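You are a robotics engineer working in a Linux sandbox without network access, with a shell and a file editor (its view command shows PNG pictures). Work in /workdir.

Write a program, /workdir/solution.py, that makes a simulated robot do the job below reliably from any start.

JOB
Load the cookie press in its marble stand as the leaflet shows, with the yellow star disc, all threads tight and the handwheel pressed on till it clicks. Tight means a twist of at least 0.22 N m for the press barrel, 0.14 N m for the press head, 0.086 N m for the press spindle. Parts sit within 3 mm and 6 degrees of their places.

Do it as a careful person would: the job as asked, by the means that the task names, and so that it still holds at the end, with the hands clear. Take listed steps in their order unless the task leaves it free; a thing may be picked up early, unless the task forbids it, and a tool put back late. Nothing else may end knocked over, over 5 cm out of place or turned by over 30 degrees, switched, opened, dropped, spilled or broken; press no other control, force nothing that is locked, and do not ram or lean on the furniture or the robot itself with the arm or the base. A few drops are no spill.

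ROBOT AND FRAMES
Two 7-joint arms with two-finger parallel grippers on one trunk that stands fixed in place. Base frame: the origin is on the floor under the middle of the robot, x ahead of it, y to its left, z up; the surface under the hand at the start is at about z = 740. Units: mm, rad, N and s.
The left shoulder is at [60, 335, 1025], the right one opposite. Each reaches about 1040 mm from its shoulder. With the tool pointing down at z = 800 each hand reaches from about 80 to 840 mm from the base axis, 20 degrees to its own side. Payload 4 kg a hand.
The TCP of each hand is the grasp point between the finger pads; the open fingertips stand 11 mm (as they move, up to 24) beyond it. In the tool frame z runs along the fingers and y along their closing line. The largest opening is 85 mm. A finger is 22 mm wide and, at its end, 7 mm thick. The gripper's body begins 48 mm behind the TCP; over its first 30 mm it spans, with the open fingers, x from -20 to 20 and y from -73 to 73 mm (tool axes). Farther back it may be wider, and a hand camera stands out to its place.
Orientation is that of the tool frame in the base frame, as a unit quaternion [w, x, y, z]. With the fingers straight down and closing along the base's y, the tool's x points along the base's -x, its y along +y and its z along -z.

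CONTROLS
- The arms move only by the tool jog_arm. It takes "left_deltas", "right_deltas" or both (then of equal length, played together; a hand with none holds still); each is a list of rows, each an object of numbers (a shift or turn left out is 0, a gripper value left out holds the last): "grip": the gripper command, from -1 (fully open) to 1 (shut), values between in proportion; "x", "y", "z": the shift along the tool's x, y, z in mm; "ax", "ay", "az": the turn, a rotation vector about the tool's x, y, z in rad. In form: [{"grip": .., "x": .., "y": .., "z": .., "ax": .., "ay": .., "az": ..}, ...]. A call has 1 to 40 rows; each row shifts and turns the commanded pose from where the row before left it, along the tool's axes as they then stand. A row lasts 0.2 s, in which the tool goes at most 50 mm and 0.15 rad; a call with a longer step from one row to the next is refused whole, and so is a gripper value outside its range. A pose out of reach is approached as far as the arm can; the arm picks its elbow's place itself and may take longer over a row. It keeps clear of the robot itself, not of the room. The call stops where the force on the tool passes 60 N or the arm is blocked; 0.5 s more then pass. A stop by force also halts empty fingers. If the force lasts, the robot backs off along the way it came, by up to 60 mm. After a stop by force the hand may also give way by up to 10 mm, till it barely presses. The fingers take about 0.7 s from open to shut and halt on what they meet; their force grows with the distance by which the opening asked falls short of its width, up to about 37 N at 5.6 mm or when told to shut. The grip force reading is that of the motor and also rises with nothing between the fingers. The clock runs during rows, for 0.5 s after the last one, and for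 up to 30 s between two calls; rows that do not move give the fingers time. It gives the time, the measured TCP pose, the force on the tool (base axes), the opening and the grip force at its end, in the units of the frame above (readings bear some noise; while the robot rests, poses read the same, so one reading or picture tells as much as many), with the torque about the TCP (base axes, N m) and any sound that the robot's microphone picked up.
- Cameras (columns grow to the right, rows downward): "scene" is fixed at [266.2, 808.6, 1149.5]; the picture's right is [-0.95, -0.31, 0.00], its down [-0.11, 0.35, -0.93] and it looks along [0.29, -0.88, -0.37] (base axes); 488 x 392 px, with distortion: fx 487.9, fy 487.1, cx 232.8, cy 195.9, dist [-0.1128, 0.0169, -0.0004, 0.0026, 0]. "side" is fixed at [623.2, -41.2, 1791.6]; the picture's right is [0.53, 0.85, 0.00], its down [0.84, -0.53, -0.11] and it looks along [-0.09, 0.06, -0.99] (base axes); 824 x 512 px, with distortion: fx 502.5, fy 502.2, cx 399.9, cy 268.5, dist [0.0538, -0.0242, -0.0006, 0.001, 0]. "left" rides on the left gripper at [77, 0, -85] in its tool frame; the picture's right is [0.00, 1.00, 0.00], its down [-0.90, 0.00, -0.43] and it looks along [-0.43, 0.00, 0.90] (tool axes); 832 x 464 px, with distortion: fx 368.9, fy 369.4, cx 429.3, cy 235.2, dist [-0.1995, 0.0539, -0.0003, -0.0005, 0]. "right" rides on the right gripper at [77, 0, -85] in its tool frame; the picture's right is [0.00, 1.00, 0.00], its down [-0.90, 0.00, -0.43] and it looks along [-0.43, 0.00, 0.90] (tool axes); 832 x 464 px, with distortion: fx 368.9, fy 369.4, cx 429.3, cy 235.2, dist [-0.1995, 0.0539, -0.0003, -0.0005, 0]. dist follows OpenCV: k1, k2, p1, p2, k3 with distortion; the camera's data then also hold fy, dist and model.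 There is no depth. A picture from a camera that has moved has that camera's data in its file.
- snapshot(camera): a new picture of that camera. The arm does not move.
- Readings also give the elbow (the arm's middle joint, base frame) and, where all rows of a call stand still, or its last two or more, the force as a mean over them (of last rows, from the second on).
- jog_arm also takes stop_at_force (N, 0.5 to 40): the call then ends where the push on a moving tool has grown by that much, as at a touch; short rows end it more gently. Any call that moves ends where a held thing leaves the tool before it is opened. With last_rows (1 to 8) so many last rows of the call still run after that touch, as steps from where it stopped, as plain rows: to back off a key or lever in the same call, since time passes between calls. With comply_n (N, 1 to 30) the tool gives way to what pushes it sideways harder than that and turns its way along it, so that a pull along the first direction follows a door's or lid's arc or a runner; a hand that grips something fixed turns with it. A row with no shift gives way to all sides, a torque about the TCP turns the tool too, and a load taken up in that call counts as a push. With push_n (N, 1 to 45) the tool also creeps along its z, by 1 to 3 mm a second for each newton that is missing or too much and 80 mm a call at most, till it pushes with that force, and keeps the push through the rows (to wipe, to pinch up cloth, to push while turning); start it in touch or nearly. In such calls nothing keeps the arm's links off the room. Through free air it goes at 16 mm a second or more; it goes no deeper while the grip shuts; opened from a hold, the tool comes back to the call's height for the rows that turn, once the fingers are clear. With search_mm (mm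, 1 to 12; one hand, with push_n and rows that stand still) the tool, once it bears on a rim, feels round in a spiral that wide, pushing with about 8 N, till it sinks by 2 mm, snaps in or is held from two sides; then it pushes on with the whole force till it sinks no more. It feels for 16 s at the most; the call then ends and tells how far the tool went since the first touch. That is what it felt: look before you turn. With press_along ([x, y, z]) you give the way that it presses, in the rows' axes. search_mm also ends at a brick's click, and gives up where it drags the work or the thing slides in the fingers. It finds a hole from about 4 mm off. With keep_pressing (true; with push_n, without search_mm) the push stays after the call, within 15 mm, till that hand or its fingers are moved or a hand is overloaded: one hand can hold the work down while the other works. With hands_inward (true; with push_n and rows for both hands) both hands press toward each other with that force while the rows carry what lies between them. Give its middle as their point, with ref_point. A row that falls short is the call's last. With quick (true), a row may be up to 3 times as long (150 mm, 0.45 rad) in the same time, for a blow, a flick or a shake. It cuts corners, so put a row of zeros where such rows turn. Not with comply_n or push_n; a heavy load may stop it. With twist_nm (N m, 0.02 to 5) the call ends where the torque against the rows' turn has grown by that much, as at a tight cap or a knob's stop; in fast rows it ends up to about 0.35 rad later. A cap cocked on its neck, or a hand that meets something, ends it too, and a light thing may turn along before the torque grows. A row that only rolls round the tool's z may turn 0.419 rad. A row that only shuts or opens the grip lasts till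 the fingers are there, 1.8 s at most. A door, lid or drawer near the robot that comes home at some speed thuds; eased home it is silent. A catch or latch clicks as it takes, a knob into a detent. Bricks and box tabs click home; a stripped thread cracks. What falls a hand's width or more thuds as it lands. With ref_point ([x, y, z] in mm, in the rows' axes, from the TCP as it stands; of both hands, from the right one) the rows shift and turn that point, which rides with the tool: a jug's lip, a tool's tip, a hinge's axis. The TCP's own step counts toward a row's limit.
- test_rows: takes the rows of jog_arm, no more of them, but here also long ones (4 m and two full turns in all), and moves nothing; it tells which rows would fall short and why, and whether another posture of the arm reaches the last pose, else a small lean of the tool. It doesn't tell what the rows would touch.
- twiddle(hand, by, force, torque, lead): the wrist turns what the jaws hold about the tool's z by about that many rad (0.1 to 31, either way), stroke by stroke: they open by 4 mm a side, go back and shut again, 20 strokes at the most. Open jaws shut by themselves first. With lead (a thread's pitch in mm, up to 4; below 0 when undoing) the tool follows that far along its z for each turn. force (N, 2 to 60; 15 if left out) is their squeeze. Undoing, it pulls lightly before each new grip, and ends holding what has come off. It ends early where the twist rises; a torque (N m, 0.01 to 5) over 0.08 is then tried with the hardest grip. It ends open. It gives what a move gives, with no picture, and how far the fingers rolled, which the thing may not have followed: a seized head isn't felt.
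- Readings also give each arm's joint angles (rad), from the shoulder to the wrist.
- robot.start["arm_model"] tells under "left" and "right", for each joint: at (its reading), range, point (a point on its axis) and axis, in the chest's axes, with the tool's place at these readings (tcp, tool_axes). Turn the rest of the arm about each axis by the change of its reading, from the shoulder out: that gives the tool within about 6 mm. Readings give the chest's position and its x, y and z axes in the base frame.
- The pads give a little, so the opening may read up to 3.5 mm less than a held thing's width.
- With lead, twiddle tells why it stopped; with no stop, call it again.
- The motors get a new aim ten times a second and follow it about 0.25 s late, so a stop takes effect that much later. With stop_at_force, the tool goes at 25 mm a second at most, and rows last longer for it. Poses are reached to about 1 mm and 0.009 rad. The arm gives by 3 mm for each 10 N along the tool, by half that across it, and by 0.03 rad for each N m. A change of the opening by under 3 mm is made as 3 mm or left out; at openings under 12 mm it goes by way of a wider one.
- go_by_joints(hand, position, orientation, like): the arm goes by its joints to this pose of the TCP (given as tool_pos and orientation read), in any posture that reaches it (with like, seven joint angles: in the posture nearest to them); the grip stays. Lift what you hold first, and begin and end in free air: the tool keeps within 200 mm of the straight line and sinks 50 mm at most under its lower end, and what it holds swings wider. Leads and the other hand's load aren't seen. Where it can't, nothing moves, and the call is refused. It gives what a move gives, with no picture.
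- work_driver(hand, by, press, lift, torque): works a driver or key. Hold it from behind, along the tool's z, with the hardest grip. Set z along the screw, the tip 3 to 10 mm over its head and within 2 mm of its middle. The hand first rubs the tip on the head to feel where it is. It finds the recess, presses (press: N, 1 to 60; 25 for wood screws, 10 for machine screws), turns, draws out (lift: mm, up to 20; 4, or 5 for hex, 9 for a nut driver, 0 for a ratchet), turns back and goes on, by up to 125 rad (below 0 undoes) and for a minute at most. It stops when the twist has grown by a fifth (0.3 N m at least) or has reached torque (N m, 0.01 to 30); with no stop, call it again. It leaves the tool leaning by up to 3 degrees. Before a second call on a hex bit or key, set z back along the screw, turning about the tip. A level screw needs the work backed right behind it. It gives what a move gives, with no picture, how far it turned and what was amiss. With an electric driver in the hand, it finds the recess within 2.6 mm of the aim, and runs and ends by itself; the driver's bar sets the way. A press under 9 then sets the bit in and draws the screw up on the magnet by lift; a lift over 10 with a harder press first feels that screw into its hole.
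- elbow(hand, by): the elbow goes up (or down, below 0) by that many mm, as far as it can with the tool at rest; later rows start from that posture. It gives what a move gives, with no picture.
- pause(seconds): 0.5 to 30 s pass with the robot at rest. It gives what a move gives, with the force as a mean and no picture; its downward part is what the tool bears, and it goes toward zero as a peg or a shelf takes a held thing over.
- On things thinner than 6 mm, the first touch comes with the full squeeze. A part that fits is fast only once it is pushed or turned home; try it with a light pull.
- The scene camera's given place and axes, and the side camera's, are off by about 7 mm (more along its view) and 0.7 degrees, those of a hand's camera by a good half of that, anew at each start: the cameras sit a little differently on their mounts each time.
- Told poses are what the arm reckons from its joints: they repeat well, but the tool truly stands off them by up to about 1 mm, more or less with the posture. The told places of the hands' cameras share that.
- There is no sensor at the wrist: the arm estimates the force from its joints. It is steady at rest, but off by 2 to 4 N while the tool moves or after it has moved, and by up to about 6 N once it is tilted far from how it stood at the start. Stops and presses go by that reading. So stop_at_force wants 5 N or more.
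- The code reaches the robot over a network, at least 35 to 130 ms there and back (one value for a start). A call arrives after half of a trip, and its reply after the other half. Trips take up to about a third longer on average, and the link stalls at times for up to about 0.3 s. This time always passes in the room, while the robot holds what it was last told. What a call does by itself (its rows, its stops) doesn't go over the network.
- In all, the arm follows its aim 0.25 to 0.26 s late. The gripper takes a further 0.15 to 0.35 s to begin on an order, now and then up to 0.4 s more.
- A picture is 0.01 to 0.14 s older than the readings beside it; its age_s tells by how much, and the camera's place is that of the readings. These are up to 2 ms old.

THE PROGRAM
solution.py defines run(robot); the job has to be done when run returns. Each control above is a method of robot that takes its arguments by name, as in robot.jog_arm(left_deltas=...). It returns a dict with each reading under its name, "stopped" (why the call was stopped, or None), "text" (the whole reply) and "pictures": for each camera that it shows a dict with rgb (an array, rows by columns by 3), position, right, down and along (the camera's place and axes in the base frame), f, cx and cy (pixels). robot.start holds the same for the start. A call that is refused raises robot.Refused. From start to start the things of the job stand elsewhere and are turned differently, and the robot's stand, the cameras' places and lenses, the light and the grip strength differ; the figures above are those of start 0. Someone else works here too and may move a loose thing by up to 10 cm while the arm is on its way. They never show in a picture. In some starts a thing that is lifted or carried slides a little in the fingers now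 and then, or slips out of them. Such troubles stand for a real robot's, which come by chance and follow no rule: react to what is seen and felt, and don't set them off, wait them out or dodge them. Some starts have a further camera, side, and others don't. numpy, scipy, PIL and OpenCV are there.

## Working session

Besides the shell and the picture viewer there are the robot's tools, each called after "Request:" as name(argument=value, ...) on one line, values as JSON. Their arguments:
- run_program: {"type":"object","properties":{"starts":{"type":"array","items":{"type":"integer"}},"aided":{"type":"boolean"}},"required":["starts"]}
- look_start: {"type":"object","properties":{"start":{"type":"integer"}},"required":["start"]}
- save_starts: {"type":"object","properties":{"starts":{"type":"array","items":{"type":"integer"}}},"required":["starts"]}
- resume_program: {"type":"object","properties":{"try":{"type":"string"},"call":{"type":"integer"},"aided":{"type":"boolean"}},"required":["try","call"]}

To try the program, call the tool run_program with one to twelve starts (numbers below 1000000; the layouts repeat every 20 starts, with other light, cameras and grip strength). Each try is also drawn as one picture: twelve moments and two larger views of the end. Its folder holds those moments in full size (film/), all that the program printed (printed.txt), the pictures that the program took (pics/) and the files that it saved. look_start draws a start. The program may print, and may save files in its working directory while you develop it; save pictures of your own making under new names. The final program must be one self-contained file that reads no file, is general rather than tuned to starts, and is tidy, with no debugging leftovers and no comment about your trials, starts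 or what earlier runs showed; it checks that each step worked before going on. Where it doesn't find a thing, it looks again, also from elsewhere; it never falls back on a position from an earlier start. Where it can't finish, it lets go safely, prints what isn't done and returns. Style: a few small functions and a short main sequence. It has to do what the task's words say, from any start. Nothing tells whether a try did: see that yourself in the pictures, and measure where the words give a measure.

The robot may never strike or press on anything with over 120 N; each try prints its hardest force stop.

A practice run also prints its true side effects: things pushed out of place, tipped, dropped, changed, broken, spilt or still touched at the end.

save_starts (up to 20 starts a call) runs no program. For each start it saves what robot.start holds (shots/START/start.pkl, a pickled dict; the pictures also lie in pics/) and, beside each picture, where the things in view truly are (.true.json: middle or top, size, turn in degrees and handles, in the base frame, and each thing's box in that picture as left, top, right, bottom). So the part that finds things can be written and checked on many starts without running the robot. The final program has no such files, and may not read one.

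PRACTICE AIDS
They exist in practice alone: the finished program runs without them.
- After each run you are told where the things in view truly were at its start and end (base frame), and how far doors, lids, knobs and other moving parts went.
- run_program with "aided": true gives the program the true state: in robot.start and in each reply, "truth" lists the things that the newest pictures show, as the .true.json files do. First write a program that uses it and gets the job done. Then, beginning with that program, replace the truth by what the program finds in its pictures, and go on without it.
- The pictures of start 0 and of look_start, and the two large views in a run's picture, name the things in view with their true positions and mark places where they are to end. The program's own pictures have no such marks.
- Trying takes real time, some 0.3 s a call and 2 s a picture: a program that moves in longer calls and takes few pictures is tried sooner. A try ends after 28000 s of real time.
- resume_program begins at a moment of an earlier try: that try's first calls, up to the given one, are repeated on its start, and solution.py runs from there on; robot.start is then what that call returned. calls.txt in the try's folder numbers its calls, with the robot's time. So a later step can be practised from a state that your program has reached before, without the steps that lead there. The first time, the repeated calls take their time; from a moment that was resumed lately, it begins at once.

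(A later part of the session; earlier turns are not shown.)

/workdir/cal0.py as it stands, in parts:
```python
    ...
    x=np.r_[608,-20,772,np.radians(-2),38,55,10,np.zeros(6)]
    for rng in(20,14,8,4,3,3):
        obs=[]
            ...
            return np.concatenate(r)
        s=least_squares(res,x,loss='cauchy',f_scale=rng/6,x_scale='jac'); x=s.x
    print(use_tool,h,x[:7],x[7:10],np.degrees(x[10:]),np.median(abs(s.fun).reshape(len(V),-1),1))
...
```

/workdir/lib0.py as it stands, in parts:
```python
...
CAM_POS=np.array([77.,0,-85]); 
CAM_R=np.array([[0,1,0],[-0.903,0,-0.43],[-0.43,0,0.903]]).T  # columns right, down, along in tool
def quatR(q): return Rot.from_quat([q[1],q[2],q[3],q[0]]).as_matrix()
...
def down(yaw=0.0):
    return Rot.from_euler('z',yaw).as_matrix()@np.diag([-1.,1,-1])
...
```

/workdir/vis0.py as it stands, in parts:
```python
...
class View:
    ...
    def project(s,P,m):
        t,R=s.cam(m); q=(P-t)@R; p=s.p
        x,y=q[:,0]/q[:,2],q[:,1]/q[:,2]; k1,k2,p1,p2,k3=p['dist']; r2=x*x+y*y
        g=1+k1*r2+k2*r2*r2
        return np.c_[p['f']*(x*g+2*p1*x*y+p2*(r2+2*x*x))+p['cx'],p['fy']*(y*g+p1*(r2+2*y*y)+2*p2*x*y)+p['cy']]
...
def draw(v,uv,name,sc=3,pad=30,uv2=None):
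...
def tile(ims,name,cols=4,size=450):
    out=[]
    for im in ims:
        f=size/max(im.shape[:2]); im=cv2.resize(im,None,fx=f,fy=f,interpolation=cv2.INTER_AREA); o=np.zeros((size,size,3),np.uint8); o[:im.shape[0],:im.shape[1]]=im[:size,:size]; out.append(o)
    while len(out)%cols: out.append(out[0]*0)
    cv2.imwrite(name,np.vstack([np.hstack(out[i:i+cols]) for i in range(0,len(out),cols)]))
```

View /workdir/tmp/cal_left.png

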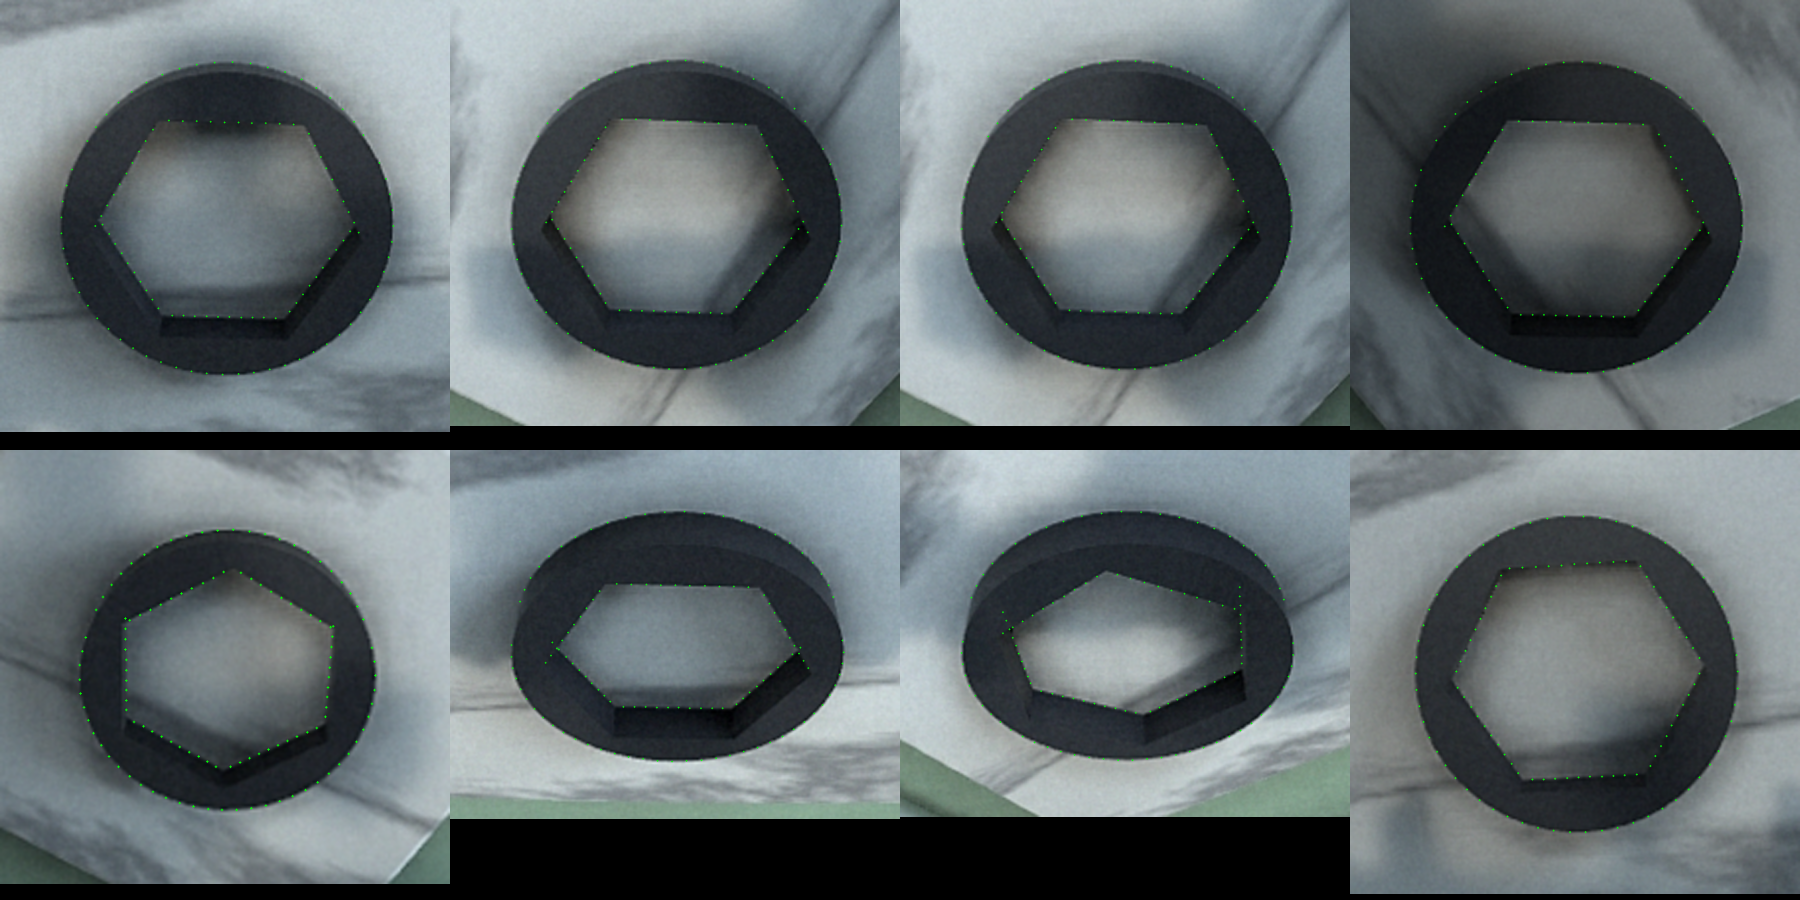

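```bash
cd /workdir; sed -i "s/for rng in(20,14,8,4,3,3):/for rng in(24,20,20,14,14,14,8,8,4,3,3):/; s/f_scale=rng\/6/f_scale=rng\/3/" cal0.py; python3 cal0.py
```

```text
0 left [608.635 -20.468 772.182  -0.038  38.148  54.359   9.983] [-1.428  0.689 -3.872] [-0.122  0.455  0.293] [0.132 0.163 0.166 0.088 0.116 0.179 0.352 0.259]
0 right [606.93  -19.863 775.251  -0.026  37.733  53.734   9.845] [-2.332 -1.017  3.764] [ 0.192  0.895 -0.38 ] [1.232 0.104 0.289 0.375 0.211 0.865 0.33  1.285]
1 left [608.257 -20.21  772.175  -0.034  38.     54.099   9.892] [-1.405  0.566 -2.201] [-0.104  0.521  0.094] [0.22  0.138 0.114 0.161 0.113 0.121 0.141 0.168]
1 right [608.015 -19.485 774.932  -0.023  37.831  53.97    9.941] [-2.804 -1.819  3.797] [-0.057  1.013 -0.604] [1.211 0.282 0.379 0.347 0.221 0.889 0.417 1.256]
```

```bash
cd /workdir; cat > fing0.py <<'EOF'
from vis0 import *
import glob
np.set_printoptions(precision=3,suppress=True,linewidth=200)
ims=[]
for h,m in(('left',[-1.4,.57,-2.2,-.104,.52,.094]),('right',[-2.8,-1.8,3.8,-.05,1.0,-.3])):
    ps=[pickle.load(open(f,'rb')) for f in sorted(glob.glob(f'runs/004*/cal_{h}*.pkl'))]
    p=dict(ps[0]); p['rgb']=np.mean([q['rgb'] for q in ps],0).astype(np.float32)
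    C=Rot.from_matrix(CAM_R).as_matrix()
    p['right'],p['down'],p['along']=C.T; p['position']=CAM_POS
    v=View(p); m=np.r_[m[:3],np.radians(m[3:])]
    P=[]
    for s in(-1,1):
        for u in np.linspace(0,1,15):
            P+=[[-11,s*42.5,11-37.5*u],[11,s*42.5,11-37.5*u],[11,s*49.5,11-37.5*u],[-11+22*u,s*42.5,11],[11,s*(42.5+7*u),11]]
    P=np.array(P); uv=v.project(P,m)
    for s in(-1,1): ims.append(draw(v,uv[P[:,1]*s>0],None,sc=5,pad=30))
tile(ims,'tmp/a.png',cols=2,size=800)
EOF
python3 fing0.py
```

```text
(no output)
```

View /workdir/tmp/a.png

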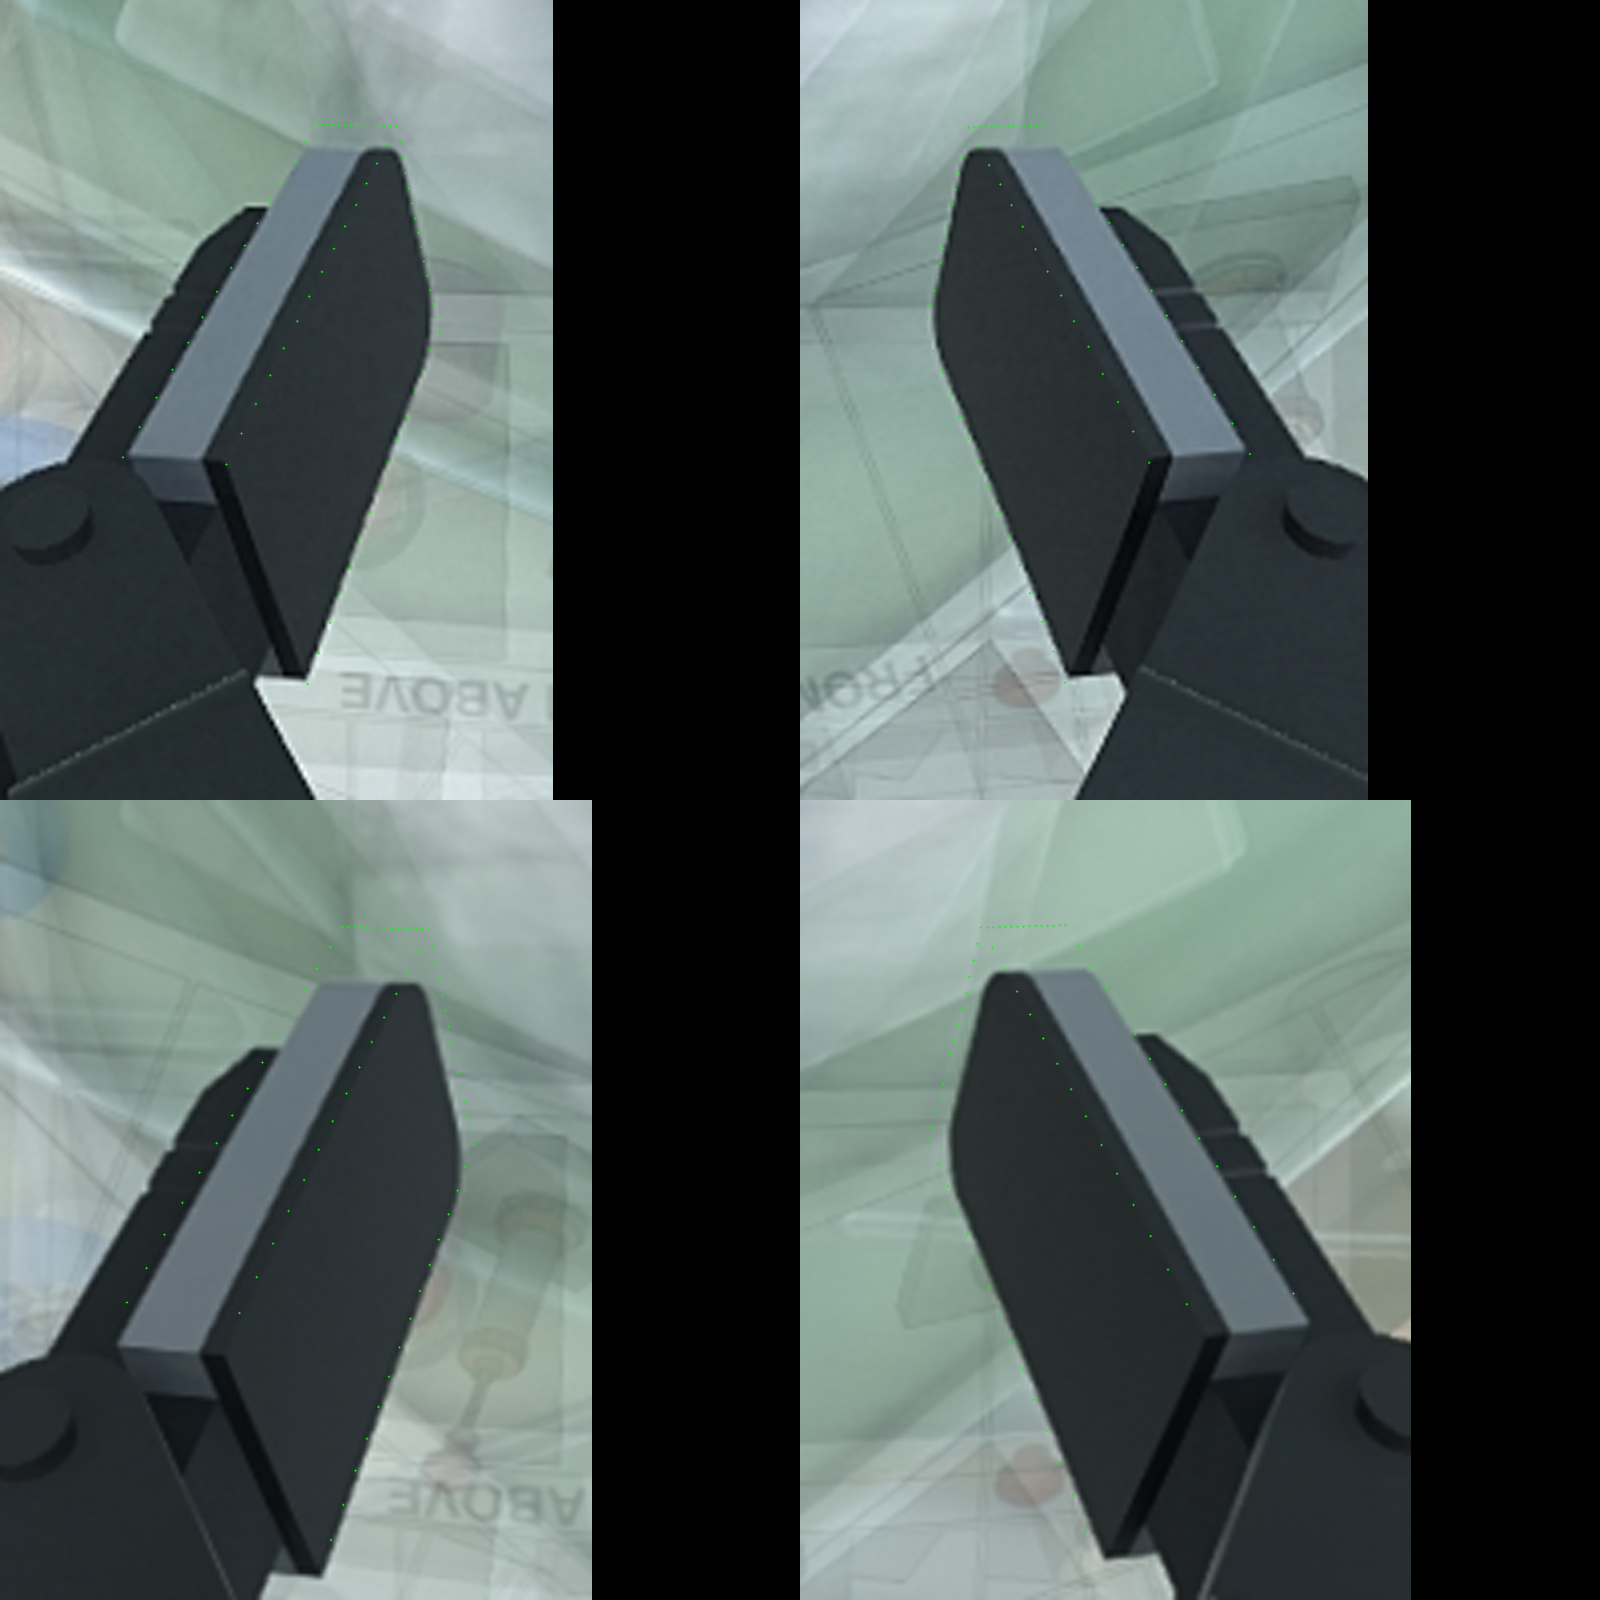

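```bash
cd /workdir; cat > lib1.py <<'EOF'
import numpy as np, cv2, pickle
from scipy.spatial.transform import Rotation as Rot
from lib0 import quatR,down,CAM_R,CAM_POS,cam_pose
np.set_printoptions(precision=2,suppress=True,linewidth=200)
def tip(w): return np.sqrt(57.15**2-(w/2-5)**2)-32.2
def G(w): return float(np.clip(1-w/42.5,-1,1))
class Arm:
    def __init__(s,robot,h):
        s.r=robot; s.h=h; s.last=robot.start; s.sync()
    def pose(s): return np.array(s.last[s.h+'_tool_pos'],float),quatR(s.last[s.h+'_orientation'])
    def sync(s): s.p,s.R=s.pose()
    def get(s,k): return s.last[s.h+'_'+k]
    def rep(s,tag):
        p,R=s.pose(); r=s.last
        extra=[l for l in r['text'].split('\n') if not l.startswith(('time','left_','right_','chest','left j','right j'))]
        print(f"{tag:12s} t{r['time']}",p,'yaw %.1f'%np.degrees(np.arctan2(-R[0,1],R[1,1])),R[:2,2]*57.3,'F',s.get('wrist_force'),'M',s.get('moment'),'w',s.get('opening'),s.get('finger_force'),'j7',s.get('joint angles')[6],extra)
    def jog(s,rows,**k):
        s.last=s.r.jog_arm(**{s.h+'_deltas':rows},**k); return s.last
    def move(s,p=None,R=None,step=40,astep=0.13,**k):
        p=s.p if p is None else np.array(p,float); R=s.R if R is None else R
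        rv=Rot.from_matrix(s.R.T@R).as_rotvec()
        n=max(1,int(np.ceil(np.linalg.norm(p-s.p)/step)),int(np.ceil(np.linalg.norm(rv)/astep)))
        rows=[];Rc=s.R
        for i in range(n):
            d=Rc.T@(p-s.p)/n
            rows.append(dict(zip(('x','y','z','ax','ay','az'),map(float,np.r_[d,rv/n]))))
            Rc=Rc@Rot.from_rotvec(rv/n).as_matrix()
        for i in range(0,n,40):
            r=s.jog(rows[i:i+40],**k)
            if r['stopped']: break
        if r['stopped'] or 'push_n' in k:
            s.sync()
        else:
            s.p,s.R=p,R
            if np.linalg.norm(s.pose()[0]-p)>4: print('SHORT',p,s.pose()[0]); s.sync()
        return r
    def up(s,dz,**k): return s.move(s.p+[0,0,dz],**k)
    def grip(s,w): s.jog([{'grip':G(w)}])
    def pause(s,t=.5): s.last=s.r.pause(seconds=t)
    def twiddle(s,**k): s.last=s.r.twiddle(hand=s.h,**k); s.sync(); s.rep('twiddle')
    def snap(s,name,c=None):
        c=c or s.h
        r=s.r.snapshot(camera=c); p=r['pictures'][c]
        pickle.dump(dict(p,pose=s.pose(),opening=s.get('opening'),truth=r.get('truth')),open(name+'.pkl','wb'))
        return r
    def truth(s,*names):
        for c in ('side','scene'):
            r=s.r.snapshot(camera=c)
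            T={t['name']:t for t in r['truth']}
            if all(n in T for n in names): break
        for n in names: print('    TRUTH',T.get(n))
        return T
EOF
cat > solution.py <<'EOF'
import sys; sys.path.insert(0,'/workdir')
from lib1 import *
def run(robot):
    L=Arm(robot,'left'); R=Arm(robot,'right')
    T={t['name']:np.array(t['centre'][:2]) for t in robot.start['truth']}
    S=np.array([608.2,-20.2]); d=lambda y:down(np.radians(y))
    def pick(A,name,tipz,w,yaw,w1=0,zup=900):
        A.grip(w+18); A.move(np.r_[T[name],zup],d(yaw)); A.move(np.r_[T[name],tipz+tip(w)+40]); A.pause(); A.snap('pre_'+name)
        A.move(np.r_[T[name],tipz+tip(w)],step=10,stop_at_force=8); A.rep('down')
        A.grip(w1); A.rep('grip'); A.snap('grip_'+name); A.up(20,step=10); A.rep('lift'); A.move(np.r_[T[name],zup]); A.pause(); A.snap('held_'+name); A.truth(name)
    R.move([450,-300,1000],d(0))
    pick(L,'nose ring',757,53,21)
    L.move(np.r_[S,900],d(28)); L.move(np.r_[S+45*np.array([.88,.47]),815]); L.pause(); L.snap('look_ring'); L.move(np.r_[S,815]); L.rep('above')
    L.move(np.r_[S,792],step=1.5,stop_at_force=6); L.rep('in'); L.snap('in_ring'); L.grip(65); L.up(50); L.pause(); L.snap('after_ring');L.truth('nose ring'); L.up(70); L.move([450,300,1000],d(0))
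    pick(R,'star disc',757,44,0)
    R.move(np.r_[S,900]); R.move(np.r_[S+[45,0],825]); R.pause(); R.snap('look_disc'); R.move(np.r_[S,820]); R.rep('above')
    R.move(np.r_[S,805],step=1.5,stop_at_force=6); R.rep('in'); R.snap('in_disc'); R.grip(55); R.rep('rel'); R.up(40); R.pause(); R.snap('after_disc'); R.truth('star disc'); R.up(70); R.move([450,-300,1000],d(0))
    L.move([500,280,950])
    pick(L,'press barrel',829,45,0,zup=960)
    L.move(np.r_[S,960]); L.move(np.r_[S+[45,0],905]); L.pause(); L.snap('look_barrel'); L.move(np.r_[S,903]); L.rep('above')
    L.move(np.r_[S,870],step=1.5,stop_at_force=6); L.rep('in'); L.snap('in_barrel'); L.truth('press barrel')
EOF
```

```text
(no output)
```

Request:
run_program(starts=[2], aided=true)

```text
start 2: the program ran to its end; ended at 81 s after 77 calls; force stops 0; side effects: press barrel is still touched; picture: runs/005_start2/film.png
truly, at the start (base frame, mm): marble stand middle [608.0, -20.0, 756.0], turned -2.0 degrees; nose ring middle [515.0, 189.0, 756.0], turned -69.0 degrees; star disc middle [540.0, -284.0, 758.0], turned -90.0 degrees; cocoa dough middle [665.0, -284.0, 757.0], turned -90.0 degrees; vanilla dough middle [665.0, -364.0, 757.0], turned -90.0 degrees; cherry dough middle [665.0, -204.0, 757.0], turned -90.0 degrees; press piston middle [585.0, 215.0, 762.0], turned -69.0 degrees; press barrel middle [655.0, 242.0, 801.0], turned -69.0 degrees; press head middle [540.0, 278.0, 757.0], turned -69.0 degrees; press spindle middle [607.0, 368.0, 791.0], turned -69.0 degrees; press handwheel middle [459.0, 322.0, 758.0], turned -69.0 degrees; flower disc middle [540.0, -204.0, 758.0], turned -90.0 degrees; dough tray middle [615.0, -284.0, 748.0], turned -90.0 degrees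; diamond disc middle [540.0, -364.0, 758.0], turned -90.0 degrees; press tray middle [560.0, 281.0, 762.0], turned -69.0 degrees; leaflet middle [869.0, -23.0, 873.0], turned -92.0 degrees
truly, at the end (base frame, mm): marble stand middle [608.0, -20.0, 756.0], turned -2.0 degrees; nose ring middle [608.0, -21.0, 774.0], turned -62.0 degrees; star disc middle [540.0, -276.0, 758.0], turned -88.0 degrees; cocoa dough middle [665.0, -284.0, 757.0], turned -90.0 degrees; vanilla dough middle [665.0, -364.0, 757.0], turned -90.0 degrees; cherry dough middle [665.0, -204.0, 757.0], turned -90.0 degrees; press piston middle [585.0, 215.0, 762.0], turned -69.0 degrees; press barrel middle [608.0, -21.0, 837.0], turned -69.0 degrees; press head middle [540.0, 278.0, 757.0], turned -69.0 degrees; press spindle middle [607.0, 368.0, 791.0], turned -69.0 degrees; press handwheel middle [459.0, 322.0, 758.0], turned -69.0 degrees; flower disc middle [540.0, -204.0, 758.0], turned -90.0 degrees; leaflet middle [869.0, -23.0, 873.0], turned -92.0 degrees; diamond disc middle [540.0, -364.0, 758.0], turned -90.0 degrees; dough tray middle [615.0, -284.0, 748.0], turned -90.0 degrees; press tray middle [560.0, 281.0, 762.0], turned -69.0 degrees
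uch as was asked; the commanded pose now lies on the row's line, as far along as the tool got"]
    TRUTH {'name': 'nose ring', 'centre': [609.0, -20.0, 774.0], 'size': [53.0, 61.0, 24.0], 'yaw': -62.0, 'tilt': 0, 'foot_top_z': [762.0, 786.0]}
down         t38.0 [ 539.5 -283.5  779.2] yaw 0.3 [-0.11 -0.  ] F [0.7, 1.8, 0.7] M [-0.21, 0.21, 0.11] w 62.4 0.0 j7 2.461 []
grip         t39.9 [ 540.6 -283.4  783.5] yaw 0.3 [0.23 0.  ] F [-0.6, 1.0, 8.4] M [-0.08, 0.05, -0.01] w 0.0 40.7 j7 2.463 []
lift         t40.9 [ 538.7 -283.5  799.2] yaw 0.3 [0.11 0.  ] F [-0.2, 1.2, 0.0] M [-0.02, 0.1, -0.01] w 0.0 40.8 j7 2.478 ['stopped in row 2 (right hand): the held thing left the tool; the commanded pose is now the measured one']
    TRUTH {'name': 'star disc', 'centre': [540.0, -276.0, 758.0], 'size': [44.0, 44.0, 4.0], 'yaw': -88.0, 'tilt': 0, 'foot_top_z': [756.0, 760.0]}
above        t48.9 [608.6 -21.3 820.1] yaw 0.2 [ 0.11 -0.11] F [0.1, 1.8, 1.0] M [-0.14, 0.09, 0.01] w 0.0 40.8 j7 2.292 []
in           t51.5 [608.9 -20.8 805.1] yaw 0.2 [ 0.   -0.11] F [-0.1, 1.9, 2.3] M [-0.27, 0.09, 0.06] w 0.0 41.1 j7 2.286 []
rel          t53.3 [609.1 -20.8 805.5] yaw 0.2 [0.11 0.  ] F [-0.1, 1.1, 1.4] M [-0.14, 0.0, 0.09] w 55.2 0.2 j7 2.288 []
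    TRUTH {'name': 'star disc', 'centre': [540.0, -276.0, 758.0], 'size': [44.0, 44.0, 4.0], 'yaw': -88.0, 'tilt': 0, 'foot_top_z': [756.0, 760.0]}
down         t66.7 [655.6 241.8 850.2] yaw -0.2 [-0.   -0.11] F [-2.2, -0.4, 3.0] M [-0.09, -0.31, 0.06] w 62.4 0.0 j7 2.751 []
grip         t68.5 [655.4 241.9 850.7] yaw -0.2 [-0.   -0.11] F [-2.1, -0.7, 3.6] M [-0.01, -0.35, 0.04] w 44.5 48.9 j7 2.751 []
lift         t69.5 [655.2 242.4 870.8] yaw -0.2 [-0.   -0.11] F [0.2, -1.6, 0.1] M [0.28, 0.02, -0.21] w 44.5 48.7 j7 2.758 []
    TRUTH {'name': 'press barrel', 'centre': [655.0, 242.0, 910.0], 'size': [45.0, 45.0, 115.0], 'yaw': -69.0, 'tilt': 0, 'foot_top_z': [853.0, 968.0]}
above        t76.9 [607.7 -20.6 902.6] yaw -0.2 [ 0.11 -0.11] F [-0.9, -0.8, 0.5] M [0.07, -0.15, -0.11] w 44.5 49.2 j7 2.4 []
in           t80.4 [608.3 -20.6 886.7] yaw -0.2 [-0.   -0.11] F [-0.3, 0.0, 2.5] M [-0.03, 0.14, 0.0] w 44.5 49.2 j7 2.396 ["stopped in row 15 (left hand): the force on the tool changed by as much as was asked; the commanded pose now lies on the row's line, as far along as the tool got"]
    TRUTH {'name': 'press barrel', 'centre': [608.0, -21.0, 837.0], 'size': [45.0, 45.0, 115.0], 'yaw': -69.0, 'tilt': 0, 'foot_top_z': [780.0, 895.0]}
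```

```bash
cd /workdir; cat runs/005*/printed.txt; tail -3 runs/005*/calls.txt
```

```text
down         t8.9 [515.  189.  776.8] yaw 20.7 [0.23 0.04] F [-0.4, -1.1, 1.9] M [0.13, -0.13, -0.12] w 71.2 0.0 j7 2.164 []
grip         t10.9 [514.7 188.8 777.6] yaw 21.0 [0.34 0.06] F [-0.2, -0.5, 1.5] M [0.06, 0.01, 0.09] w 52.8 50.3 j7 2.159 []
lift         t11.9 [514.9 188.1 797.7] yaw 20.9 [-0.13  0.09] F [0.7, -0.6, 0.6] M [-0.01, 0.24, -0.09] w 52.8 50.5 j7 2.176 []
    TRUTH {'name': 'nose ring', 'centre': [514.0, 189.0, 878.0], 'size': [53.0, 61.0, 24.0], 'yaw': -69.0, 'tilt': 0, 'foot_top_z': [866.0, 891.0]}
above        t19.7 [608.  -20.5 815.5] yaw 28.0 [0.11 0.03] F [0.2, 0.1, 0.3] M [-0.19, 0.14, 0.04] w 52.8 49.9 j7 1.93 []
in           t23.8 [608.3 -20.8 795.7] yaw 28.0 [0.11 0.03] F [-1.1, -0.4, 1.4] M [0.07, -0.29, -0.01] w 52.8 49.9 j7 1.925 ["stopped in row 16 (left hand): the force on the tool changed by as much as was asked; the commanded pose now lies on the row's line, as far along as the tool got"]
    TRUTH {'name': 'nose ring', 'centre': [609.0, -20.0, 774.0], 'size': [53.0, 61.0, 24.0], 'yaw': -62.0, 'tilt': 0, 'foot_top_z': [762.0, 786.0]}
down         t38.0 [ 539.5 -283.5  779.2] yaw 0.3 [-0.11 -0.  ] F [0.7, 1.8, 0.7] M [-0.21, 0.21, 0.11] w 62.4 0.0 j7 2.461 []
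grip         t39.9 [ 540.6 -283.4  783.5] yaw 0.3 [0.23 0.  ] F [-0.6, 1.0, 8.4] M [-0.08, 0.05, -0.01] w 0.0 40.7 j7 2.463 []
lift         t40.9 [ 538.7 -283.5  799.2] yaw 0.3 [0.11 0.  ] F [-0.2, 1.2, 0.0] M [-0.02, 0.1, -0.01] w 0.0 40.8 j7 2.478 ['stopped in row 2 (right hand): the held thing left the tool; the commanded pose is now the measured one']
    TRUTH {'name': 'star disc', 'centre': [540.0, -276.0, 758.0], 'size': [44.0, 44.0, 4.0], 'yaw': -88.0, 'tilt': 0, 'foot_top_z': [756.0, 760.0]}
above        t48.9 [608.6 -21.3 820.1] yaw 0.2 [ 0.11 -0.11] F [0.1, 1.8, 1.0] M [-0.14, 0.09, 0.01] w 0.0 40.8 j7 2.292 []
in           t51.5 [608.9 -20.8 805.1] yaw 0.2 [ 0.   -0.11] F [-0.1, 1.9, 2.3] M [-0.27, 0.09, 0.06] w 0.0 41.1 j7 2.286 []
rel          t53.3 [609.1 -20.8 805.5] yaw 0.2 [0.11 0.  ] F [-0.1, 1.1, 1.4] M [-0.14, 0.0, 0.09] w 55.2 0.2 j7 2.288 []
    TRUTH {'name': 'star disc', 'centre': [540.0, -276.0, 758.0], 'size': [44.0, 44.0, 4.0], 'yaw': -88.0, 'tilt': 0, 'foot_top_z': [756.0, 760.0]}
down         t66.7 [655.6 241.8 850.2] yaw -0.2 [-0.   -0.11] F [-2.2, -0.4, 3.0] M [-0.09, -0.31, 0.06] w 62.4 0.0 j7 2.751 []
grip         t68.5 [655.4 241.9 850.7] yaw -0.2 [-0.   -0.11] F [-2.1, -0.7, 3.6] M [-0.01, -0.35, 0.04] w 44.5 48.9 j7 2.751 []
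lift         t69.5 [655.2 242.4 870.8] yaw -0.2 [-0.   -0.11] F [0.2, -1.6, 0.1] M [0.28, 0.02, -0.21] w 44.5 48.7 j7 2.758 []
    TRUTH {'name': 'press barrel', 'centre': [655.0, 242.0, 910.0], 'size': [45.0, 45.0, 115.0], 'yaw': -69.0, 'tilt': 0, 'foot_top_z': [853.0, 968.0]}
above        t76.9 [607.7 -20.6 902.6] yaw -0.2 [ 0.11 -0.11] F [-0.9, -0.8, 0.5] M [0.07, -0.15, -0.11] w 44.5 49.2 j7 2.4 []
in           t80.4 [608.3 -20.6 886.7] yaw -0.2 [-0.   -0.11] F [-0.3, 0.0, 2.5] M [-0.03, 0.14, 0.0] w 44.5 49.2 j7 2.396 ["stopped in row 15 (left hand): the force on the tool changed by as much as was asked; the commanded pose now lies on the row's line, as far along as the tool got"]
    TRUTH {'name': 'press barrel', 'centre': [608.0, -21.0, 837.0], 'size': [45.0, 45.0, 115.0], 'yaw': -69.0, 'tilt': 0, 'foot_top_z': [780.0, 895.0]}
75 80.4 s jog_arm
76 80.5 s snapshot
77 80.6 s snapshot
```

```bash
cd /workdir; sed -n 25,36p runs/005*/calls.txt; cat > exp.py <<'EOF'
from lib1 import *
T={'nose ring':[515,189],'star disc':[540,-284],'cocoa dough':[665,-284],'vanilla dough':[665,-364],'cherry dough':[665,-204],'press piston':[585,215],'press barrel':[655,242],'press head':[540,278],'press spindle':[607,368],'press handwheel':[459,322]}
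S=np.array([608.4,-20.4]); d=lambda y:down(np.radians(y))
def pick(A,name,tipz,w,yaw,w1=0,zup=900,slow=False):
    A.grip(w+14); A.move(np.r_[T[name],zup],d(yaw)); A.move(np.r_[T[name],tipz+tip(w)+50]); A.pause(); A.snap('pre_'+name)
    A.move(np.r_[T[name],tipz+tip(w)],step=10,stop_at_force=8); A.rep('down')
    if slow: A.grip(w+3); A.rep('g')
    A.grip(w1); A.rep('grip'); A.snap('grip_'+name); A.up(20,step=10); A.rep('lift'); A.move(np.r_[T[name],zup]); A.pause(); A.snap('held_'+name); A.truth(name)
EOF
cat > solution.py <<'EOF'
import sys; sys.path.insert(0,'/workdir')
from exp import *
def run(robot):
    L=Arm(robot,'left'); R=Arm(robot,'right')
    pick(R,'star disc',755,44,0,w1=40,slow=True)
    R.move(np.r_[S,900]); R.move(np.r_[S+[45,0],825]); R.pause(); R.snap('look_disc'); R.move(np.r_[S+[0,.7],820]); R.rep('above')
    R.move(np.r_[S+[0,.7],805],step=1.5,stop_at_force=6); R.rep('in'); R.snap('in_disc'); R.grip(52); R.rep('rel'); R.up(40); R.pause(); R.snap('after_disc'); R.truth('star disc'); R.up(70); R.move([450,-300,1000],d(0))
    L.move([500,280,950])
    pick(L,'press barrel',829,45,0,zup=960)
    L.move(np.r_[S,960]); L.move(np.r_[S+[45,0],905]); L.pause(); L.snap('look_barrel'); L.move(np.r_[S,903]); L.rep('above')
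    L.move(np.r_[S,870],step=1.5,stop_at_force=6); L.rep('in'); L.snap('in_barrel'); L.truth('press barrel')
    L.twiddle(by=3.1,lead=2,force=15); L.truth('press barrel','marble stand')
    L.twiddle(by=3.1,lead=2,force=15); L.truth('press barrel','marble stand')
    L.twiddle(by=3.1,lead=2,force=15); L.truth('press barrel','marble stand')
    L.twiddle(by=3.1,lead=2,force=15); L.truth('press barrel','marble stand')
    L.twiddle(by=3.1,lead=2,force=15); L.truth('press barrel','marble stand')
    L.twiddle(by=3.1,lead=2,force=15); L.truth('press barrel','marble stand','star disc')
EOF
```

```text
25 27.1 s snapshot
26 27.1 s snapshot
27 28.2 s jog_arm
28 30.9 s jog_arm
29 32.1 s jog_arm
30 33.6 s jog_arm
31 34.7 s jog_arm
32 35.8 s pause
33 35.8 s snapshot
34 38.0 s jog_arm
35 39.9 s jog_arm
36 40.0 s snapshot
```

Request:
resume_program(try="005_start2", call=28, aided=true)

```text
start 2: the program ran to its end; ended at 253 s after 62 calls; force stops 0; side effects: none; picture: runs/006_start2/film.png
truly, at the start (base frame, mm): marble stand middle [608.0, -20.0, 756.0], turned -2.0 degrees; nose ring middle [515.0, 189.0, 756.0], turned -69.0 degrees; star disc middle [540.0, -284.0, 758.0], turned -90.0 degrees; cocoa dough middle [665.0, -284.0, 757.0], turned -90.0 degrees; vanilla dough middle [665.0, -364.0, 757.0], turned -90.0 degrees; cherry dough middle [665.0, -204.0, 757.0], turned -90.0 degrees; press piston middle [585.0, 215.0, 762.0], turned -69.0 degrees; press barrel middle [655.0, 242.0, 801.0], turned -69.0 degrees; press head middle [540.0, 278.0, 757.0], turned -69.0 degrees; press spindle middle [607.0, 368.0, 791.0], turned -69.0 degrees; press handwheel middle [459.0, 322.0, 758.0], turned -69.0 degrees; flower disc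 middle [540.0, -204.0, 758.0], turned -90.0 degrees; dough tray middle [615.0, -284.0, 748.0], turned -90.0 degrees; diamond disc middle [540.0, -364.0, 758.0], turned -90.0 degrees; press tray middle [560.0, 281.0, 762.0], turned -69.0 degrees; leaflet middle [869.0, -23.0, 873.0], turned -92.0 degrees
truly, at the end (base frame, mm): marble stand middle [610.0, -18.0, 756.0], turned -16.0 degrees; nose ring middle [610.0, -17.0, 774.0], turned -74.0 degrees; cocoa dough middle [665.0, -284.0, 757.0], turned -90.0 degrees; vanilla dough middle [665.0, -364.0, 757.0], turned -90.0 degrees; cherry dough middle [665.0, -204.0, 757.0], turned -90.0 degrees; press piston middle [585.0, 215.0, 762.0], turned -69.0 degrees; press barrel middle [610.0, -17.0, 831.0], turned -90.0 degrees; press head middle [540.0, 278.0, 757.0], turned -69.0 degrees; press spindle middle [607.0, 368.0, 791.0], turned -69.0 degrees; press handwheel middle [459.0, 322.0, 758.0], turned -69.0 degrees; flower disc middle [540.0, -204.0, 758.0], turned -90.0 degrees; leaflet middle [869.0, -23.0, 873.0], turned -92.0 degrees; diamond disc middle [540.0, -364.0, 758.0], turned -90.0 degrees; dough tray middle [615.0, -284.0, 748.0], turned -90.0 degrees; press tray middle [560.0, 281.0, 762.0], turned -69.0 degrees
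fingers rolled: 3.107', 'strokes: 3']
    TRUTH {'name': 'press barrel', 'centre': [608.0, -20.0, 835.0], 'size': [45.0, 45.0, 115.0], 'yaw': -65.0, 'tilt': 0, 'foot_top_z': [777.0, 892.0]}
    TRUTH {'name': 'marble stand', 'centre': [608.0, -20.0, 756.0], 'size': [160.0, 160.0, 32.0], 'yaw': -2.0, 'tilt': 0, 'foot_top_z': [740.0, 772.0]}
twiddle      t159.2 [608.4 -20.4 884.1] yaw 10.6 [-0.22 -0.14] F [-1.3, 0.2, 1.5] M [0.02, -0.13, 0.12] w 66.4 0.0 j7 2.211 ['fingers rolled: 3.107', 'strokes: 3']
    TRUTH {'name': 'press barrel', 'centre': [608.0, -20.0, 833.0], 'size': [45.0, 45.0, 115.0], 'yaw': 118.0, 'tilt': 0, 'foot_top_z': [776.0, 891.0]}
    TRUTH {'name': 'marble stand', 'centre': [608.0, -20.0, 756.0], 'size': [160.0, 160.0, 32.0], 'yaw': -2.0, 'tilt': 0, 'foot_top_z': [740.0, 772.0]}
twiddle      t185.1 [608.5 -19.9 883. ] yaw 14.1 [-0.23 -0.03] F [0.7, 0.0, 2.9] M [-0.1, 0.07, -0.07] w 66.4 0.0 j7 2.152 ['fingers rolled: 3.107', 'strokes: 3']
    TRUTH {'name': 'press barrel', 'centre': [608.0, -20.0, 832.0], 'size': [45.0, 45.0, 115.0], 'yaw': -60.0, 'tilt': 0, 'foot_top_z': [774.0, 889.0]}
    TRUTH {'name': 'marble stand', 'centre': [608.0, -20.0, 756.0], 'size': [160.0, 160.0, 32.0], 'yaw': -2.0, 'tilt': 0, 'foot_top_z': [740.0, 772.0]}
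twiddle      t223.1 [608.9 -20.7 883. ] yaw 96.0 [-0.17  0.15] F [0.5, 0.0, 2.8] M [-0.04, 0.13, 0.0] w 65.6 0.1 j7 0.829 ['fingers rolled: 0.663', 'strokes: 4', 'stopped: it turns too hard, or the strokes slip, at about 0.89 N m']
    TRUTH {'name': 'press barrel', 'centre': [609.0, -19.0, 831.0], 'size': [45.0, 45.0, 115.0], 'yaw': -80.0, 'tilt': 0, 'foot_top_z': [774.0, 889.0]}
    TRUTH {'name': 'marble stand', 'centre': [609.0, -19.0, 756.0], 'size': [160.0, 160.0, 32.0], 'yaw': -7.0, 'tilt': 0, 'foot_top_z': [740.0, 772.0]}
twiddle      t252.8 [609.1 -20.2 884. ] yaw 128.0 [-0.11  1.08] F [0.0, -0.4, 0.8] M [0.06, 0.09, 0.22] w 66.4 0.0 j7 0.307 ['fingers rolled: 0.419', 'strokes: 4', 'stopped: it turns too hard, or the strokes slip, at about 0.94 N m']
    TRUTH {'name': 'press barrel', 'centre': [610.0, -17.0, 831.0], 'size': [45.0, 45.0, 115.0], 'yaw': -90.0, 'tilt': 0, 'foot_top_z': [774.0, 889.0]}
    TRUTH {'name': 'marble stand', 'centre': [610.0, -18.0, 756.0], 'size': [160.0, 160.0, 32.0], 'yaw': -16.0, 'tilt': 0, 'foot_top_z': [740.0, 772.0]}
    TRUTH {'name': 'star disc', 'centre': [611.0, -18.0, 772.0], 'size': [44.0, 44.0, 4.0], 'yaw': -104.0, 'tilt': 0, 'foot_top_z': [770.0, 774.0]}
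```

```bash
cd /workdir; ls runs; cat runs/006*/printed.txt; tail -3 runs/006*/calls.txt
```

```text
002_start2
003_start2
004_start2
005_start2
006_start2
down         t38.3 [ 539.4 -284.5  777. ] yaw -0.2 [0.   0.23] F [-1.7, 0.3, 2.1] M [0.05, -0.16, -0.02] w 58.4 0.0 j7 2.454 []
g            t39.4 [ 539.3 -284.6  777. ] yaw -0.2 [0.   0.23] F [-1.7, 0.3, 2.0] M [0.04, -0.15, -0.02] w 47.2 0.1 j7 2.454 []
grip         t40.4 [ 539.3 -284.6  777.1] yaw -0.2 [0.   0.23] F [-1.7, 0.3, 2.1] M [0.04, -0.15, -0.04] w 43.5 19.2 j7 2.454 []
lift         t41.4 [ 539.7 -283.9  797.4] yaw -0.2 [0.   0.11] F [0.1, -0.8, -1.4] M [0.13, 0.06, -0.1] w 43.5 19.0 j7 2.475 []
    TRUTH {'name': 'star disc', 'centre': [540.0, -285.0, 881.0], 'size': [44.0, 44.0, 4.0], 'yaw': -90.0, 'tilt': 0, 'foot_top_z': [879.0, 883.0]}
above        t49.2 [608.7 -20.6 819.7] yaw -0.3 [0.   0.11] F [0.2, 1.3, 0.7] M [-0.13, 0.1, 0.02] w 43.5 20.0 j7 2.286 []
in           t51.7 [609.2 -19.5 807.5] yaw -0.3 [0. 0.] F [-0.9, 1.3, 4.9] M [-0.28, 0.11, 0.09] w 43.5 19.6 j7 2.281 []
rel          t52.9 [608.9 -19.6 805.8] yaw -0.3 [0. 0.] F [-0.5, -0.7, 2.5] M [0.11, 0.04, 0.1] w 52.8 0.1 j7 2.279 []
    TRUTH {'name': 'star disc', 'centre': [610.0, -20.0, 772.0], 'size': [44.0, 44.0, 4.0], 'yaw': -91.0, 'tilt': 0, 'foot_top_z': [770.0, 774.0]}
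down         t67.8 [654.8 241.3 849.7] yaw -0.2 [-0.34  0.  ] F [-0.2, -0.6, 1.6] M [0.08, -0.23, -0.04] w 59.2 0.0 j7 2.763 []
grip         t69.7 [654.8 241.5 850.8] yaw -0.2 [-0.34 -0.11] F [-0.4, 0.0, 0.8] M [-0.05, -0.12, -0.11] w 44.5 50.1 j7 2.765 []
lift         t70.7 [654.4 241.  870.3] yaw -0.2 [-0.34  0.  ] F [-1.8, -0.5, -0.7] M [0.11, -0.34, -0.18] w 44.5 50.2 j7 2.772 []
    TRUTH {'name': 'press barrel', 'centre': [656.0, 241.0, 910.0], 'size': [45.0, 45.0, 115.0], 'yaw': -69.0, 'tilt': 0, 'foot_top_z': [852.0, 968.0]}
above        t78.4 [607.3 -21.1 902.3] yaw -0.2 [-0.34 -0.11] F [-0.6, -0.1, -1.5] M [-0.19, -0.03, -0.11] w 44.5 50.1 j7 2.41 []
in           t81.6 [607.6 -21.2 886.9] yaw -0.2 [-0.34 -0.11] F [-0.7, 0.3, 1.8] M [-0.01, -0.26, 0.01] w 44.5 50.1 j7 2.405 ["stopped in row 13 (left hand): the force on the tool changed by as much as was asked; the commanded pose now lies on the row's line, as far along as the tool got"]
    TRUTH {'name': 'press barrel', 'centre': [608.0, -21.0, 838.0], 'size': [45.0, 45.0, 115.0], 'yaw': -69.0, 'tilt': 0, 'foot_top_z': [780.0, 895.0]}
twiddle      t107.5 [608.4 -20.5 885.5] yaw 3.4 [-0.23 -0.12] F [-0.6, -0.1, 1.4] M [-0.01, 0.03, -0.18] w 66.9 0.2 j7 2.339 ['fingers rolled: 3.107', 'strokes: 3']
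    TRUTH {'name': 'press barrel', 'centre': [608.0, -20.0, 836.0], 'size': [45.0, 45.0, 115.0], 'yaw': 113.0, 'tilt': 0, 'foot_top_z': [779.0, 894.0]}
    TRUTH {'name': 'marble stand', 'centre': [608.0, -20.0, 756.0], 'size': [160.0, 160.0, 32.0], 'yaw': -2.0, 'tilt': 0, 'foot_top_z': [740.0, 772.0]}
twiddle      t133.4 [608.3 -20.4 885. ] yaw 7.0 [-0.35  0.09] F [-0.7, 1.8, 0.6] M [-0.27, -0.06, -0.22] w 66.4 0.1 j7 2.276 ['fingers rolled: 3.107', 'strokes: 3']
    TRUTH {'name': 'press barrel', 'centre': [608.0, -20.0, 835.0], 'size': [45.0, 45.0, 115.0], 'yaw': -65.0, 'tilt': 0, 'foot_top_z': [777.0, 892.0]}
    TRUTH {'name': 'marble stand', 'centre': [608.0, -20.0, 756.0], 'size': [160.0, 160.0, 32.0], 'yaw': -2.0, 'tilt': 0, 'foot_top_z': [740.0, 772.0]}
twiddle      t159.2 [608.4 -20.4 884.1] yaw 10.6 [-0.22 -0.14] F [-1.3, 0.2, 1.5] M [0.02, -0.13, 0.12] w 66.4 0.0 j7 2.211 ['fingers rolled: 3.107', 'strokes: 3']
    TRUTH {'name': 'press barrel', 'centre': [608.0, -20.0, 833.0], 'size': [45.0, 45.0, 115.0], 'yaw': 118.0, 'tilt': 0, 'foot_top_z': [776.0, 891.0]}
    TRUTH {'name': 'marble stand', 'centre': [608.0, -20.0, 756.0], 'size': [160.0, 160.0, 32.0], 'yaw': -2.0, 'tilt': 0, 'foot_top_z': [740.0, 772.0]}
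twiddle      t185.1 [608.5 -19.9 883. ] yaw 14.1 [-0.23 -0.03] F [0.7, 0.0, 2.9] M [-0.1, 0.07, -0.07] w 66.4 0.0 j7 2.152 ['fingers rolled: 3.107', 'strokes: 3']
    TRUTH {'name': 'press barrel', 'centre': [608.0, -20.0, 832.0], 'size': [45.0, 45.0, 115.0], 'yaw': -60.0, 'tilt': 0, 'foot_top_z': [774.0, 889.0]}
    TRUTH {'name': 'marble stand', 'centre': [608.0, -20.0, 756.0], 'size': [160.0, 160.0, 32.0], 'yaw': -2.0, 'tilt': 0, 'foot_top_z': [740.0, 772.0]}
twiddle      t223.1 [608.9 -20.7 883. ] yaw 96.0 [-0.17  0.15] F [0.5, 0.0, 2.8] M [-0.04, 0.13, 0.0] w 65.6 0.1 j7 0.829 ['fingers rolled: 0.663', 'strokes: 4', 'stopped: it turns too hard, or the strokes slip, at about 0.89 N m']
    TRUTH {'name': 'press barrel', 'centre': [609.0, -19.0, 831.0], 'size': [45.0, 45.0, 115.0], 'yaw': -80.0, 'tilt': 0, 'foot_top_z': [774.0, 889.0]}
    TRUTH {'name': 'marble stand', 'centre': [609.0, -19.0, 756.0], 'size': [160.0, 160.0, 32.0], 'yaw': -7.0, 'tilt': 0, 'foot_top_z': [740.0, 772.0]}
twiddle      t252.8 [609.1 -20.2 884. ] yaw 128.0 [-0.11  1.08] F [0.0, -0.4, 0.8] M [0.06, 0.09, 0.22] w 66.4 0.0 j7 0.307 ['fingers rolled: 0.419', 'strokes: 4', 'stopped: it turns too hard, or the strokes slip, at about 0.94 N m']
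    TRUTH {'name': 'press barrel', 'centre': [610.0, -17.0, 831.0], 'size': [45.0, 45.0, 115.0], 'yaw': -90.0, 'tilt': 0, 'foot_top_z': [774.0, 889.0]}
    TRUTH {'name': 'marble stand', 'centre': [610.0, -18.0, 756.0], 'size': [160.0, 160.0, 32.0], 'yaw': -16.0, 'tilt': 0, 'foot_top_z': [740.0, 772.0]}
    TRUTH {'name': 'star disc', 'centre': [611.0, -18.0, 772.0], 'size': [44.0, 44.0, 4.0], 'yaw': -104.0, 'tilt': 0, 'foot_top_z': [770.0, 774.0]}
88 223.1 s snapshot
89 252.8 s twiddle
90 252.9 s snapshot
```

```bash
cd /workdir; grep -n twiddle runs/006*/calls.txt; cat > solution.py <<'EOF'
import sys; sys.path.insert(0,'/workdir')
from exp import *
def run(robot):
    L=Arm(robot,'left'); R=Arm(robot,'right')
    L.twiddle(by=3.1,lead=3,force=15,torque=0.35); L.truth('press barrel','marble stand')
    L.up(70); L.pause(); L.snap('after_barrel'); L.move([450,300,1000],d(0))
    for n in('cocoa dough','vanilla dough','cherry dough'):
        pick(R,n,758,36,0,w1=34,slow=True,zup=960)
        R.move(np.r_[S,960]); R.move(np.r_[S+[35,0],940]); R.pause(); R.snap('look_'+n); R.move(np.r_[S+[0,.3],935]); R.rep('above')
        R.move(np.r_[S+[0,.3],889+1.5+tip(36)],step=1.5,stop_at_force=6); R.rep('in'); R.snap('in_'+n); R.grip(44); R.rep('rel'); R.up(40); R.move(R.p+[55,0,0]); R.pause(); R.snap('after_'+n); R.truth(n); R.up(20)
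    R.move([450,-300,1000],d(0))
    pick(L,'press piston',767,16,0,zup=960)
    L.move(np.r_[S,960]); L.move(np.r_[S+[35,0],950]); L.pause(); L.snap('look_piston'); L.move(np.r_[S,945]); L.rep('above')
    L.move(np.r_[S,889+1.5+tip(16)],step=1.5,stop_at_force=6); L.rep('in'); L.snap('in_piston'); L.grip(24); L.rep('rel'); L.up(40); L.pause(); L.snap('after_piston'); L.truth('press piston')
    pick(L,'press head',746,54,0,zup=960)
    L.move(np.r_[S,960]); L.move(np.r_[S+[45,0],930]); L.pause(); L.snap('look_head'); L.move(np.r_[S,922]); L.rep('above')
    L.move(np.r_[S,895],step=1.5,stop_at_force=6); L.rep('in'); L.snap('in_head'); L.truth('press head')
    for i in range(8):
        L.twiddle(by=3.1,lead=3,force=15,torque=0.25); L.truth('press head')
        if 'stopped' in L.last['text']: break
    L.up(60); L.pause(); L.snap('after_head')
    L.move(np.r_[S,1010],d(0))
    pick(L,'press spindle',812,24,0,zup=1020)
    L.move(np.r_[S,1020]); L.move(np.r_[S+[35,0],1010]); L.pause(); L.snap('look_spindle'); L.move(np.r_[S,1005]); L.rep('above')
    L.move(np.r_[S,960],step=1.5,stop_at_force=6); L.rep('in'); L.snap('in_spindle'); L.truth('press spindle')
EOF
```

```text
79:79 107.5 s twiddle
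81:81 133.4 s twiddle
83:83 159.2 s twiddle
85:85 185.1 s twiddle
87:87 223.1 s twiddle
89:89 252.8 s twiddle
```

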